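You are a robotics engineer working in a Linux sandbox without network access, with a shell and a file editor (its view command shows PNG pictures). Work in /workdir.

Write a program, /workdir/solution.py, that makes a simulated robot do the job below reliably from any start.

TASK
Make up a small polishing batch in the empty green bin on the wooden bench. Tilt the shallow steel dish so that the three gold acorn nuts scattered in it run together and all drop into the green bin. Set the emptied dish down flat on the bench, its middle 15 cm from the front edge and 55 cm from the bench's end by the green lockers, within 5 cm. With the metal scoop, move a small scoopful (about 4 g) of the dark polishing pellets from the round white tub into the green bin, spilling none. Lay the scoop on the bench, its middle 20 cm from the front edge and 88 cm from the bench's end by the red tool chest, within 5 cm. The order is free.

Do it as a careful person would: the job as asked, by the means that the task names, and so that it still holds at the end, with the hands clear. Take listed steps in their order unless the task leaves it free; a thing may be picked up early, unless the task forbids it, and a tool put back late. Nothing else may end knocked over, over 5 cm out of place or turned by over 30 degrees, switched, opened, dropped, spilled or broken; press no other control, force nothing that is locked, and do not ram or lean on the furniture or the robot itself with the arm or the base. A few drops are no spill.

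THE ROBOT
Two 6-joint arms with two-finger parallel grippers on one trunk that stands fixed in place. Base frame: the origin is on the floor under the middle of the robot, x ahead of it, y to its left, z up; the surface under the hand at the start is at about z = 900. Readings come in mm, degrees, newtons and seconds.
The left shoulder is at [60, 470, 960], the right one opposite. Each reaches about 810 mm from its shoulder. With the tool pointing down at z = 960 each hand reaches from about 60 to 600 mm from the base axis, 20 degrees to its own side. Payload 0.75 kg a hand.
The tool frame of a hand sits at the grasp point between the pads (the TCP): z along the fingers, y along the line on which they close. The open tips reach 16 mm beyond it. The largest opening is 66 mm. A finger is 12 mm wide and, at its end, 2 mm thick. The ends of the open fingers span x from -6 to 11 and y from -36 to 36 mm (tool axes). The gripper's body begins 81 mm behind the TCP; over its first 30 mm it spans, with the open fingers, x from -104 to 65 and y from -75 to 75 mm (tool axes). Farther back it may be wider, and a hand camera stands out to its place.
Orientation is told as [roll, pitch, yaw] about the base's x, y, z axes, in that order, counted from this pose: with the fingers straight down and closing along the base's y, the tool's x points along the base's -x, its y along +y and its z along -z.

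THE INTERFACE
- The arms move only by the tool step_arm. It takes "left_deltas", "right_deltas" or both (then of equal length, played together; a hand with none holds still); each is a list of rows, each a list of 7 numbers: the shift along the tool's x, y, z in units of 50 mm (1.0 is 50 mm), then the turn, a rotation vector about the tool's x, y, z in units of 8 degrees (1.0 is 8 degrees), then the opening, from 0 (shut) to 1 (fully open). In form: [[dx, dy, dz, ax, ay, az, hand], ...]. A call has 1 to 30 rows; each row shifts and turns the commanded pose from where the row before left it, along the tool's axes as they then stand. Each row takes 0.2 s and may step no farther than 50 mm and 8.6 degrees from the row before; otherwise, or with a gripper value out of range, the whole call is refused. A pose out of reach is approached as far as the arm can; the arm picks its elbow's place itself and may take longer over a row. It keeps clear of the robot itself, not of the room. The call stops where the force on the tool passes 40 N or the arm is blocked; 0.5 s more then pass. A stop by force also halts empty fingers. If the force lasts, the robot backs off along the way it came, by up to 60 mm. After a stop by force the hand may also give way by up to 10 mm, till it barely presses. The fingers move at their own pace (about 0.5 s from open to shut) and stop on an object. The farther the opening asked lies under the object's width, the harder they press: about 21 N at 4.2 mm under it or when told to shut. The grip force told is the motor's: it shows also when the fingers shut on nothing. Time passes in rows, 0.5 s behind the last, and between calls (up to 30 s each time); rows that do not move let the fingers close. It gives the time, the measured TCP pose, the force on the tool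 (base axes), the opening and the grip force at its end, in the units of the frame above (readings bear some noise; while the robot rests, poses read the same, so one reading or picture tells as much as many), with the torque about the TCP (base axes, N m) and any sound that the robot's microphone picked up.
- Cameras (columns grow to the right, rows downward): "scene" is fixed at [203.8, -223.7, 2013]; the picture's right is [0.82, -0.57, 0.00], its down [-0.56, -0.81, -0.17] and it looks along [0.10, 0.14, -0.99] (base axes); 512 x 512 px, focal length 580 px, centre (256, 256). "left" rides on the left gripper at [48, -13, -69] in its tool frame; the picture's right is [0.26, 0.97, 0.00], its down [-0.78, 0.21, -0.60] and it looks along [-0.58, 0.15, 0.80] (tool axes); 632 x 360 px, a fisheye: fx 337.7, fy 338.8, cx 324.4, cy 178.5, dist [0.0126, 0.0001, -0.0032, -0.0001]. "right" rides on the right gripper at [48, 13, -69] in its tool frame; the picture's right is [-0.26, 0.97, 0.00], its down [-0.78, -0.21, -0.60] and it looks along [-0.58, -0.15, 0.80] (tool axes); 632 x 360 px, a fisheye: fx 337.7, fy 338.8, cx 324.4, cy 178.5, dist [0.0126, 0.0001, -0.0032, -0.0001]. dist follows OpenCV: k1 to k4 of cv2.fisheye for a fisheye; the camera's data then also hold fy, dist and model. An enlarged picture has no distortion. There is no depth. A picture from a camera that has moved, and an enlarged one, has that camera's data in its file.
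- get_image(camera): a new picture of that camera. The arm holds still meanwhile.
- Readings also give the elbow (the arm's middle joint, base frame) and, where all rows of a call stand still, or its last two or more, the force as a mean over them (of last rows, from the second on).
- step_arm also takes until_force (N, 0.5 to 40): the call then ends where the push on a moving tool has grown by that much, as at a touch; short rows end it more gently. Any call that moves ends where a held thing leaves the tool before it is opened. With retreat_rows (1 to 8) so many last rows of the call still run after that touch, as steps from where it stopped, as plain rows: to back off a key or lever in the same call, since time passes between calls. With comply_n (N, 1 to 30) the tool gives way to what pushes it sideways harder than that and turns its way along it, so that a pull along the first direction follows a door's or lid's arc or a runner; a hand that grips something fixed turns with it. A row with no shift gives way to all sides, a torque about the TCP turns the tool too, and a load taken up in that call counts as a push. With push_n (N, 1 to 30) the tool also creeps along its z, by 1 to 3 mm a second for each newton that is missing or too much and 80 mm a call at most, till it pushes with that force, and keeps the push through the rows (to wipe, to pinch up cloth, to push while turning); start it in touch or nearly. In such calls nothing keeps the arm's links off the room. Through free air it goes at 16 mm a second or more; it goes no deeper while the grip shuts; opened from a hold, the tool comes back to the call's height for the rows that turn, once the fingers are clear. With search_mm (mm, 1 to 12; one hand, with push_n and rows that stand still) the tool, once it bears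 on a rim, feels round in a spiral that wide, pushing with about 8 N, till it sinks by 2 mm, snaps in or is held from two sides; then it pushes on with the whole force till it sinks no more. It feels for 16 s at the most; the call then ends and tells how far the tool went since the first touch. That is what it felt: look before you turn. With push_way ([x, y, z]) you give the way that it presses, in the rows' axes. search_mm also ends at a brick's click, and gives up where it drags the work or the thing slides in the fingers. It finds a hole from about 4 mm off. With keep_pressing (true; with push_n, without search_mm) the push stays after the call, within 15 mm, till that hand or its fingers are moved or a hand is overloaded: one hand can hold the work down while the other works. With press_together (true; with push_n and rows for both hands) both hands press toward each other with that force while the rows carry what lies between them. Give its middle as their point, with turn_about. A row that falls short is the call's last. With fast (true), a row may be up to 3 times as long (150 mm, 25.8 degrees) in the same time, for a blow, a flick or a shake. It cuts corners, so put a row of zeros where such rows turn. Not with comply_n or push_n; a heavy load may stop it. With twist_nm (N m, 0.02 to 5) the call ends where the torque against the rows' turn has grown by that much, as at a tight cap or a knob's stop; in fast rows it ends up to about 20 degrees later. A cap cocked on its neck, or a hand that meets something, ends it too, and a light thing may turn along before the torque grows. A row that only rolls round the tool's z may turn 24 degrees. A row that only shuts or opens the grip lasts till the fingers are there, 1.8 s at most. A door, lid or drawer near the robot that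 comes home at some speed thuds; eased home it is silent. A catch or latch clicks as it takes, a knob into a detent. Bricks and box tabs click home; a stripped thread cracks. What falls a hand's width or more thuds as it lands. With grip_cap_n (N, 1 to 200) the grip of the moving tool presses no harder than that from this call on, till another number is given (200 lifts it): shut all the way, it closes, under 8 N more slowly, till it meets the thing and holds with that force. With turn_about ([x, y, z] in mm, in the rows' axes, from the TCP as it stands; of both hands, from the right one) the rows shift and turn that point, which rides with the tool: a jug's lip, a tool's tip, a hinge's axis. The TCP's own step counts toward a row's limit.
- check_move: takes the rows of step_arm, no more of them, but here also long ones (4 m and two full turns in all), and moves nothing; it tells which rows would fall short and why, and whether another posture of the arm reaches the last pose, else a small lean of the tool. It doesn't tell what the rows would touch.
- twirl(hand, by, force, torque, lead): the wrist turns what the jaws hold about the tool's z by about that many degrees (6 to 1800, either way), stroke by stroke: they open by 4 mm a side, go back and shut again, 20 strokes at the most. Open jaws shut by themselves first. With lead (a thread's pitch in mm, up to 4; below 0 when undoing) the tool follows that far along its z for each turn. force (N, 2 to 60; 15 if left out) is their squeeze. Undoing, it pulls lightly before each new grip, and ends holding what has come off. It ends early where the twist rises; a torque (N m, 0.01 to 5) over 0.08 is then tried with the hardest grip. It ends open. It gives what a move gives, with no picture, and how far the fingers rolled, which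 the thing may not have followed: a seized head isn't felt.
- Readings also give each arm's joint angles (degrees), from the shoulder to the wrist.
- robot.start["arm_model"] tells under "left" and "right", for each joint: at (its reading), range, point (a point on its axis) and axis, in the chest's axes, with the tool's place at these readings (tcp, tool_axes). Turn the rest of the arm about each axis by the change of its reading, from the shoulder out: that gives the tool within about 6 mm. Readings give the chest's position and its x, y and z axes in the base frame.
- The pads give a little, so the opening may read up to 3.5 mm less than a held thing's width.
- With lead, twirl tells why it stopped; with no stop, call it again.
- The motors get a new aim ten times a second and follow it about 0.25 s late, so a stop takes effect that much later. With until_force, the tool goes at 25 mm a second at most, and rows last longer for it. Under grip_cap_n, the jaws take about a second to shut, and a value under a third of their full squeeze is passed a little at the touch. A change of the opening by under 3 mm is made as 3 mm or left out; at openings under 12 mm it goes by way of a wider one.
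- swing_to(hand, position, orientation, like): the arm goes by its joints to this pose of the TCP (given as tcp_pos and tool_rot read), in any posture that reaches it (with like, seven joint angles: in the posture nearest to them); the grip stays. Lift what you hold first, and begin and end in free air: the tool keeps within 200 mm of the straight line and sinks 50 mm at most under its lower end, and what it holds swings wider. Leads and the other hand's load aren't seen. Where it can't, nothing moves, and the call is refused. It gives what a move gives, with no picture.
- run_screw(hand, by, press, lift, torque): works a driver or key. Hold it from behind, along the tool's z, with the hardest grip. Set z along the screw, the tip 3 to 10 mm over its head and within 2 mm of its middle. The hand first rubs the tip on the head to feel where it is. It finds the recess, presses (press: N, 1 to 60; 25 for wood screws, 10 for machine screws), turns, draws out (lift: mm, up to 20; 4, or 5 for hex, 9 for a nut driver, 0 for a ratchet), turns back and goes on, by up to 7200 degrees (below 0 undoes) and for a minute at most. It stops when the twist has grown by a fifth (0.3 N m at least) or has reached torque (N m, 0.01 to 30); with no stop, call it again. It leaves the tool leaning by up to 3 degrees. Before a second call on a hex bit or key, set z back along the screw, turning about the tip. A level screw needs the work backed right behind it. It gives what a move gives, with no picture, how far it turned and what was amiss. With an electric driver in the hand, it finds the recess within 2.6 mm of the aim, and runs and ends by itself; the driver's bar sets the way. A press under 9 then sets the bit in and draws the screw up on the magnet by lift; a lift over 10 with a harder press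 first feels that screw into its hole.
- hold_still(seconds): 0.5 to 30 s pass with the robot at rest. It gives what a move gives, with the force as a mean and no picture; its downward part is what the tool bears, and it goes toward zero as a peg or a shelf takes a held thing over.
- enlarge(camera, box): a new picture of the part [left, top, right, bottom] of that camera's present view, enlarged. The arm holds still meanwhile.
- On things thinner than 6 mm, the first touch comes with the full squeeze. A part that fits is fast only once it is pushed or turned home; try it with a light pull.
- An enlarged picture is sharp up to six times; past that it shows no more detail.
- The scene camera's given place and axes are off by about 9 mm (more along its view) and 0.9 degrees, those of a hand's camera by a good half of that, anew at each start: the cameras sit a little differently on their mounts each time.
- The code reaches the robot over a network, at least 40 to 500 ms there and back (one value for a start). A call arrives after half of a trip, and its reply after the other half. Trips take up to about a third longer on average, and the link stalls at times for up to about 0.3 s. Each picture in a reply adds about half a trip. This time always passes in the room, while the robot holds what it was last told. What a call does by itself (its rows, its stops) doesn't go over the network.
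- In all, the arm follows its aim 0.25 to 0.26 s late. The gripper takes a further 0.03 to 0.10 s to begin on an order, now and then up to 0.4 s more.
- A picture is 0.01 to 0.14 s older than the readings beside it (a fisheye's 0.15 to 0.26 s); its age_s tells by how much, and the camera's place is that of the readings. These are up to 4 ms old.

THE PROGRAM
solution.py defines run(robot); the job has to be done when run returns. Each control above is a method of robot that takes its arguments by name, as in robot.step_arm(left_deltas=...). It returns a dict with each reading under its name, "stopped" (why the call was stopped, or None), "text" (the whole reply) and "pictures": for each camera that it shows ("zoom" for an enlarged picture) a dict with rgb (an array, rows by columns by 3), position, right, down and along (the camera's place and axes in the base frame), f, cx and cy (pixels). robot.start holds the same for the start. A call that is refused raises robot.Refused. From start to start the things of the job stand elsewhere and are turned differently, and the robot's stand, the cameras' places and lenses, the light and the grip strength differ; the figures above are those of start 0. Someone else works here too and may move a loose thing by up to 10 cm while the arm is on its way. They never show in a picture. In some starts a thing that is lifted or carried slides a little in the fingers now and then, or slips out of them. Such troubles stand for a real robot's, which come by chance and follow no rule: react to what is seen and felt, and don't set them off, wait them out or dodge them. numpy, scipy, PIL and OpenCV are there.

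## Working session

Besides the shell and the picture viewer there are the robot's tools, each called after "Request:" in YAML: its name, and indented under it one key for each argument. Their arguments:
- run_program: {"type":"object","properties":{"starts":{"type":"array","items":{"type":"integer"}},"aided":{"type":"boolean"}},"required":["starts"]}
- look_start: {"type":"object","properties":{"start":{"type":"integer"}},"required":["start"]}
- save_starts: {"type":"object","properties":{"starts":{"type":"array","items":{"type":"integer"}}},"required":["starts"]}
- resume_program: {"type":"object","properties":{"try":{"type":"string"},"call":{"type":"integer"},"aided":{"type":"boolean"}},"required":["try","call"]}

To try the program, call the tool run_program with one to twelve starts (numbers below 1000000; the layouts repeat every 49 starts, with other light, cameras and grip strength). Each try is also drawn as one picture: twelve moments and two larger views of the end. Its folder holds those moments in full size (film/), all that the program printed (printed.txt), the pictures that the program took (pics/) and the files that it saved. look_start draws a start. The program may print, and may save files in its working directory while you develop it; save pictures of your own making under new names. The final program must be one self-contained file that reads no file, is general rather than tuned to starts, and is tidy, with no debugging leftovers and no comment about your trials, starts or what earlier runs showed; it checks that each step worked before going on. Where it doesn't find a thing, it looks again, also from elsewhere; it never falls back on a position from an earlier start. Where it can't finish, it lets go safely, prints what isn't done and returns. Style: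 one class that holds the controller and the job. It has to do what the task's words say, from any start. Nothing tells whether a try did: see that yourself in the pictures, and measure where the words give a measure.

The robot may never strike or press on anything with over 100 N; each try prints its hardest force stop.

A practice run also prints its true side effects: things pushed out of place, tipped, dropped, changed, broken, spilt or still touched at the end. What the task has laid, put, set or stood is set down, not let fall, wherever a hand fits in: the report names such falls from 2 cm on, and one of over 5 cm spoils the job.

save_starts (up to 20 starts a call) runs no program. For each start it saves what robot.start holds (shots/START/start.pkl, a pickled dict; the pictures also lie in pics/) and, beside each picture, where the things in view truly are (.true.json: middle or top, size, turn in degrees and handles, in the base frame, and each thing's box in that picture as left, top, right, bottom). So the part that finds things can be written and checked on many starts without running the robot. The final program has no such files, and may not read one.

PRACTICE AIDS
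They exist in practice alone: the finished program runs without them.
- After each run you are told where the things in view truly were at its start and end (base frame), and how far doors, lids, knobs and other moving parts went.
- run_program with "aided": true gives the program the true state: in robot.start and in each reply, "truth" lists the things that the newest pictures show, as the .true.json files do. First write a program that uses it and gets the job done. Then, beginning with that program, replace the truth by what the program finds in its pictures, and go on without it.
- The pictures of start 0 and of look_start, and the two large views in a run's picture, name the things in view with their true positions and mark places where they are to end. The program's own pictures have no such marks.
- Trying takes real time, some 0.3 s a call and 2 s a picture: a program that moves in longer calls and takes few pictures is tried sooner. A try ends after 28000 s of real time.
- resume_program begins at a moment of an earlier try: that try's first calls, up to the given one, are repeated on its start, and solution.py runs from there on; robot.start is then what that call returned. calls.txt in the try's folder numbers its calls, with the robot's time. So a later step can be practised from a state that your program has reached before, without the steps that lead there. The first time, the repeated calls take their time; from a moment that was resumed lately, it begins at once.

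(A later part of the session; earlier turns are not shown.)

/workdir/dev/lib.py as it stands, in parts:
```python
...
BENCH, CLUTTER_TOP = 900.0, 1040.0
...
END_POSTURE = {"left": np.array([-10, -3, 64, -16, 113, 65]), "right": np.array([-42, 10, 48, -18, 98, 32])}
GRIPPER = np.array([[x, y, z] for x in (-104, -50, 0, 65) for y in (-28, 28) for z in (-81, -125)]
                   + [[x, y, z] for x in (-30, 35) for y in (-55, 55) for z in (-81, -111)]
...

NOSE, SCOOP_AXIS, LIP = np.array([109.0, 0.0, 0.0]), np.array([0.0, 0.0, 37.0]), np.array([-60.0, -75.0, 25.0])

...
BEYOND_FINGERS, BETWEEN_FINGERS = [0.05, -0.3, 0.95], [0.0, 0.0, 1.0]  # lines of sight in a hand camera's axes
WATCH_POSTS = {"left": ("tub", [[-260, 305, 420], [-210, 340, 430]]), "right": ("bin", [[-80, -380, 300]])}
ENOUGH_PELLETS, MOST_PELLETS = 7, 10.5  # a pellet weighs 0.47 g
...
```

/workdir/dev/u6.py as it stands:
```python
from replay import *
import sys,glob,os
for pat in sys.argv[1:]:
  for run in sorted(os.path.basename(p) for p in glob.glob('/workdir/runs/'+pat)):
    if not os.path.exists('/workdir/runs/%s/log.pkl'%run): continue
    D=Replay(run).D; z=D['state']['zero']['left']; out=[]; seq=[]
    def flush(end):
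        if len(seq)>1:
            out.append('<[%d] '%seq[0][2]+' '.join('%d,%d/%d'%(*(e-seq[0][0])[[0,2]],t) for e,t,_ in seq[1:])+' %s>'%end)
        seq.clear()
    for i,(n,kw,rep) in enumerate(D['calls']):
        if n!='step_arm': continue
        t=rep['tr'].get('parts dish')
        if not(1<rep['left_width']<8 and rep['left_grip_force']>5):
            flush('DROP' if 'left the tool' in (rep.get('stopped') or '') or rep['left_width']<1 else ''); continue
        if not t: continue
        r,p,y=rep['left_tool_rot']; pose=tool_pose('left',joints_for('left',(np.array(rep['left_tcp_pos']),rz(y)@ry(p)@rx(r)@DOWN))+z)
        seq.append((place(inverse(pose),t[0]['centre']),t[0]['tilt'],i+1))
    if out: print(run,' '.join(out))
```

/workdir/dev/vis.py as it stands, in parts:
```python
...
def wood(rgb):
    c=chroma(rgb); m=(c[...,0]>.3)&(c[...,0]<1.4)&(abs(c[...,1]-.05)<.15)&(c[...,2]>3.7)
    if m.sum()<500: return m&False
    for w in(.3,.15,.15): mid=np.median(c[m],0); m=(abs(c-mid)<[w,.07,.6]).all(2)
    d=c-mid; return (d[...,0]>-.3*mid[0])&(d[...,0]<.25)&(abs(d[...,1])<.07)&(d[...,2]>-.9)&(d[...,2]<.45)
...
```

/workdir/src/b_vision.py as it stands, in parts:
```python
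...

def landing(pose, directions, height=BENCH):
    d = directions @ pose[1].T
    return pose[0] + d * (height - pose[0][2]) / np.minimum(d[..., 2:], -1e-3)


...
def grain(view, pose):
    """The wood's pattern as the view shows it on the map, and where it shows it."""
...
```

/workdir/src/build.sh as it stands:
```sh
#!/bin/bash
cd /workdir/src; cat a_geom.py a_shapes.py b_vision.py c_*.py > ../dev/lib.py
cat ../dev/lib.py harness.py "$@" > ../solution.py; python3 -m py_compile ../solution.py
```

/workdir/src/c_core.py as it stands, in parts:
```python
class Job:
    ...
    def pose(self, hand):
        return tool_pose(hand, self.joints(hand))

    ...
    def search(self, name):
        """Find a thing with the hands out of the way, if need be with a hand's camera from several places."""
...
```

View /workdir/dev/m.png

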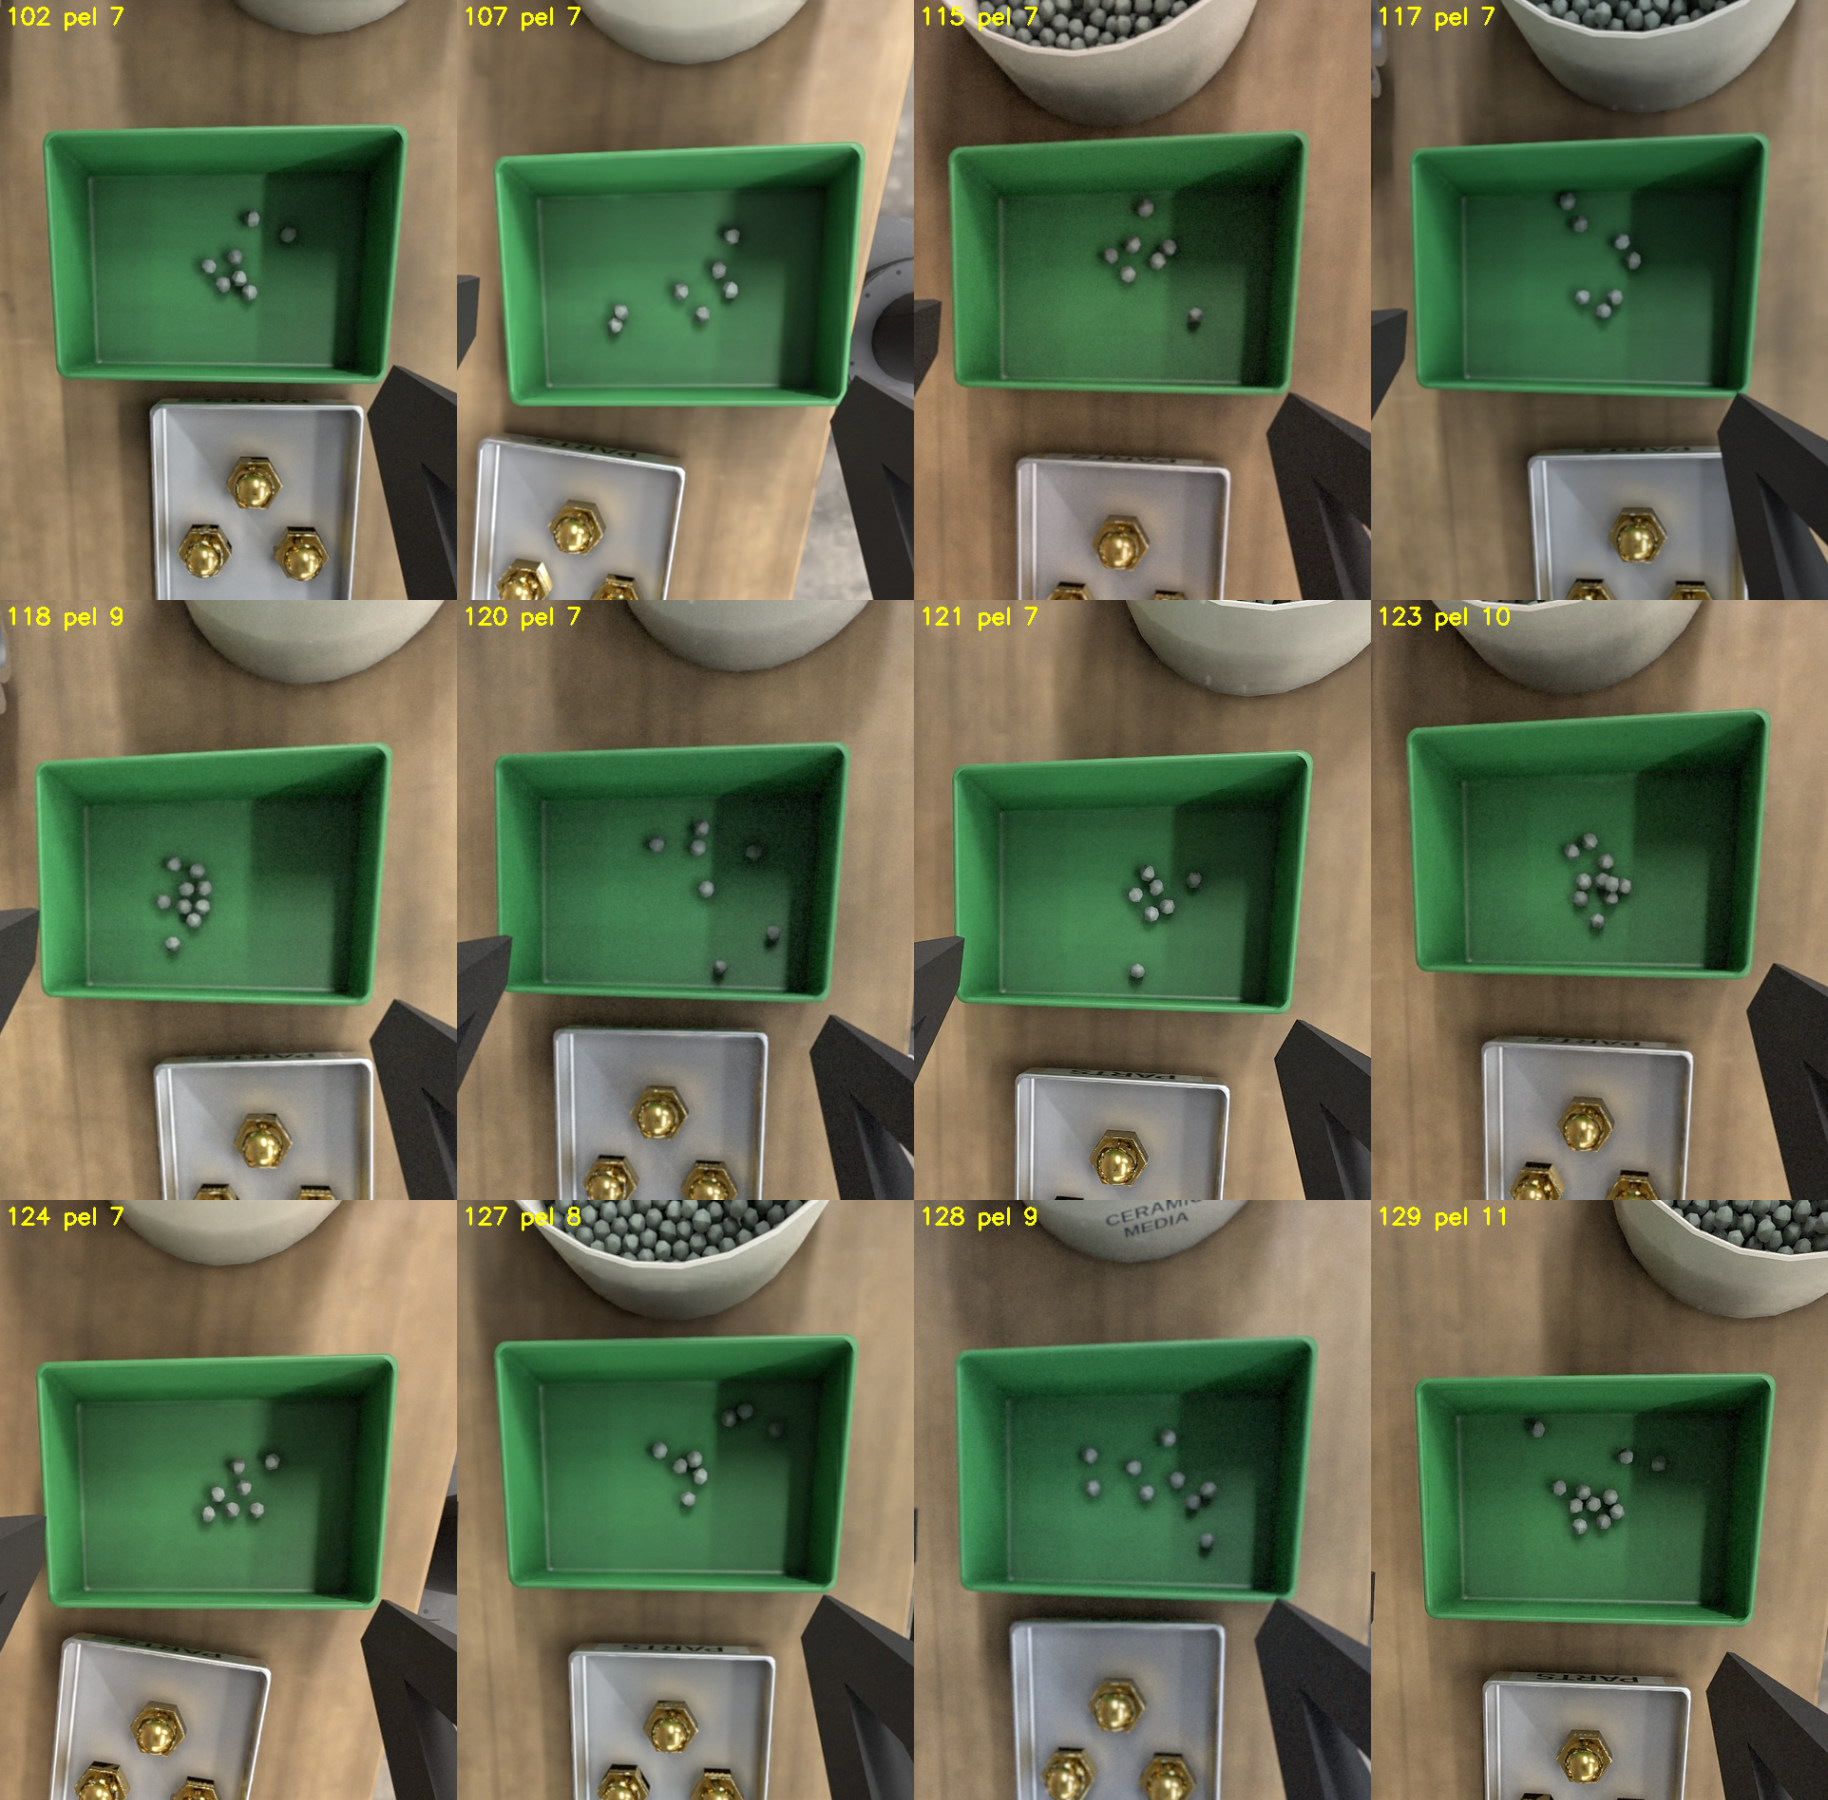

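```bash
cd /workdir/dev; python3 u6.py '038*124' '038*102'; python3 - <<'E'
import ast,re
s=open('lib.py').read(); t=ast.parse(s)
names=[n.name for n in ast.walk(t) if isinstance(n,(ast.FunctionDef,ast.ClassDef))]+[x.id for n in t.body if isinstance(n,ast.Assign) for tg in n.targets for x in ast.walk(tg) if isinstance(x,ast.Name)]
print([ (n,len(re.findall(r'\b%s\b'%n,s))) for n in names if len(re.findall(r'\b%s\b'%n,s))<2])
print(max(map(len,s.splitlines())),len(s.splitlines()))
print([n.name for n in ast.walk(t) if isinstance(n,ast.FunctionDef) and not ast.get_docstring(n)])
E
python3 -m pyflakes lib.py 2>&1 | head; grep -n "#" lib.py | cut -c1-170
```

```text
038_start124 <[173] 0,1/2 0,0/1 2,7/2 8,8/90 9,6/120 7,6/2 10,5/2 DROP>
038_start102 <[124] 0,0/2 0,1/1 -4,5/1 5,8/90 5,5/120 -4,3/0 0,1/1 1,0/1 0,0/0 1,0/0 >
[('Job', 1), ('__init__', 1)]
120 1146
['spin', 'spin_of', 'rx', 'ry', 'rz', 'bearing', 'place', 'chain', 'inverse', 'shifted', 'tool_pose', 'joints_for', 'sweep', 'box', 'cone', 'rod', 'lens', 'project', 'landing', 'sample', 'nudged', 'blur', 'is_wood', 'ground_at', 'fill', 'silhouette', 'agreement', 'disc', 'correlate', 'misses', 'cost', '__init__', 'read_pose', 'read_joints', 'joints', 'pose', 'camera_pose', 'correct', 'view_of', 'look', 'map_grain', 'add_matches', 'check_stands', 'holds', 'merit_at', 'grasp', 'check_hold', 'goal', 'put_down', 'dig', 'pour', 'prepare', 'do', 'misses', 'pose_of', 'guesses', 'score', 'pose_of', 'score', 'way', 'score']
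python3.13: No module named pyflakes
17:DOWN = np.diag([-1.0, 1.0, -1.0])  # the tool pointing straight down
19:# The arms. Joint values are (yaw, shoulder, elbow, roll, pitch, twist); postures are the right arm's.
23:REACH = UPPER_ARM + FOREARM - 8  # nearer its full length the elbow may snap through
26:FRICTION_LOW = np.array([-0.25, -1.2, -0.6, -0.3, -0.5, -0.25])  # how far each joint trails its aim
37:# A flat map of the bench's front part.
148:# The things as convex parts; each has its origin on the bench under its middle, the scoop its nose at +x.
153:# Steel walls mirror the bench, so only what lies within their rim is sure to look like steel.
163:BEYOND_FINGERS, BETWEEN_FINGERS = [0.05, -0.3, 0.95], [0.0, 0.0, 1.0]  # lines of sight in a hand camera's axes
165:ENOUGH_PELLETS, MOST_PELLETS = 7, 10.5  # a pellet weighs 0.47 g
166:PELLET_AREA = 35.0  # what one adds to the picture of a load, in square mm
498:    # ---- moving
576:    # ---- seeing
822:    # ---- taking up and setting down
987:    # ---- the job
```

```bash
cd /workdir/src; cat > /tmp/e.py <<'E'
import sys,re; sys.path.insert(0,'/tmp'); from sub import *
def doc(f,head,text):
    s=open(f).read(); m=re.search(r'^( *)def %s\(.*\):\n'%head,s,re.M); assert m and len(re.findall(r'def %s\('%head,s))==1,head
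    open(f,'w').write(s[:m.end()]+m.group(1)+'    """%s"""\n'%text+s[m.end():])
doc('a_geom.py','tool_pose',"The tool's pose at some joint values.")
doc('a_geom.py','joints_for',"The joint values, with the elbow up, that bring the tool to a pose or as near as it gets.")
doc('b_vision.py','project',"The pixels at which a view shows some points.")
doc('b_vision.py','landing',"Where rays from a camera meet the plane of the bench top.")
sub('b_vision.py','def landing(pose, directions, height=BENCH):','def landing(pose, directions):')
sub('b_vision.py','d * (height - pose[0][2])','d * (BENCH - pose[0][2])')
doc('b_vision.py','sample',"The values of a view's image at some points in space.")
doc('b_vision.py','agreement',"The shares of a thing's outline that the pictures confirm and that they deny.")
doc('c_core.py','view_of',"A picture with its camera's data and its tones, counted from those of the wood.")
doc('c_core.py','map_grain',"Map the wood's grain as the scene camera sees it.")
doc('c_core.py','add_matches',"Note where a hand camera's view shows the mapped grain.")
doc('c_pick.py','put_down',"Lower the held thing to a pose on the bench, till it touches.")
doc('c_work.py','dig',"Dip the scoop into the tub, push it ahead by some mm and lift it out.")
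doc('c_work.py','pour',"Tilt the dish over the bin, slowly where the nuts leave it, and level it again.")
doc('c_work.py','prepare',"Calibrate, and find the bench, the things of the job and what stands around them.")
doc('c_work.py','do',"Do the job and print what is left undone.")
sub('a_shapes.py','= 7, 10.5  # a pellet weighs 0.47 g','= 7, 10  # about 4 g, at 0.47 g a pellet')
sub('a_shapes.py','NOSE, SCOOP_AXIS, LIP =',"# The scoop's nose and the axis that it rolls about, and the corner over which the dish pours.\nNOSE, SCOOP_AXIS, LIP =")
sub('a_geom.py','GRIPPER = np.array(',"# Corners of the gripper's body in the tool's frame.\nGRIPPER = np.array(")
sub('a_shapes.py','WATCH_POSTS = {',"# From where the idle hand's camera watches: a thing and offsets from it.\nWATCH_POSTS = {")
E
python3 /tmp/e.py; grep -n "landing(" *.py | grep -v "^x" | cut -c1-150; printf '\n\ndef run(robot):\n    Job(robot).do()\n' > z_run.txt; cat > final.sh <<'E'
#!/bin/bash
cd /workdir/src; cat a_geom.py a_shapes.py b_vision.py c_*.py > ../dev/lib.py
cat ../dev/lib.py z_run.txt > ../solution.py; python3 -m py_compile ../solution.py
E
chmod +x final.sh; ./final.sh; awk 'length>120' ../solution.py; python3 - <<'E'
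s=open('/workdir/solution.py').read().split('\n')
import re
for i,l in enumerate(s):
    if re.match(r'(def|class) ',l) and (s[i-1] or s[i-2] or not s[i-3]): print('spacing',i+1,l)
    if re.match(r'    def ',l) and s[i-1] and not s[i-1].strip().endswith('"""') and not s[i-1].startswith('def'): print('m',i+1,l)
    if l!=l.rstrip(): print('trail',i+1)
print(s[-8:])
E
./build.sh x10.py
```

```text
b_vision.py:28:def landing(pose, directions):
b_vision.py:37:    return landing(view.pose, rays(view, np.dstack([columns, rows])))
b_vision.py:118:        return (landing(nudged(view.pose, change), directions) - points)[:, :2]
c_core.py:155:            gaps = [(landing(self.camera_pose(view, zero[view.camera], mount[view.camera]), directions)
c_core.py:156:                     - landing(scene, from_above))[:, :2] for view, directions, from_above, _ in self.matches]
spacing 493 class Job:
['        for title, step in steps.items():', '            if not self.attempt(*step):', '                print(f"Not done: {title}")', '', '', 'def run(robot):', '    Job(robot).do()', '']
```

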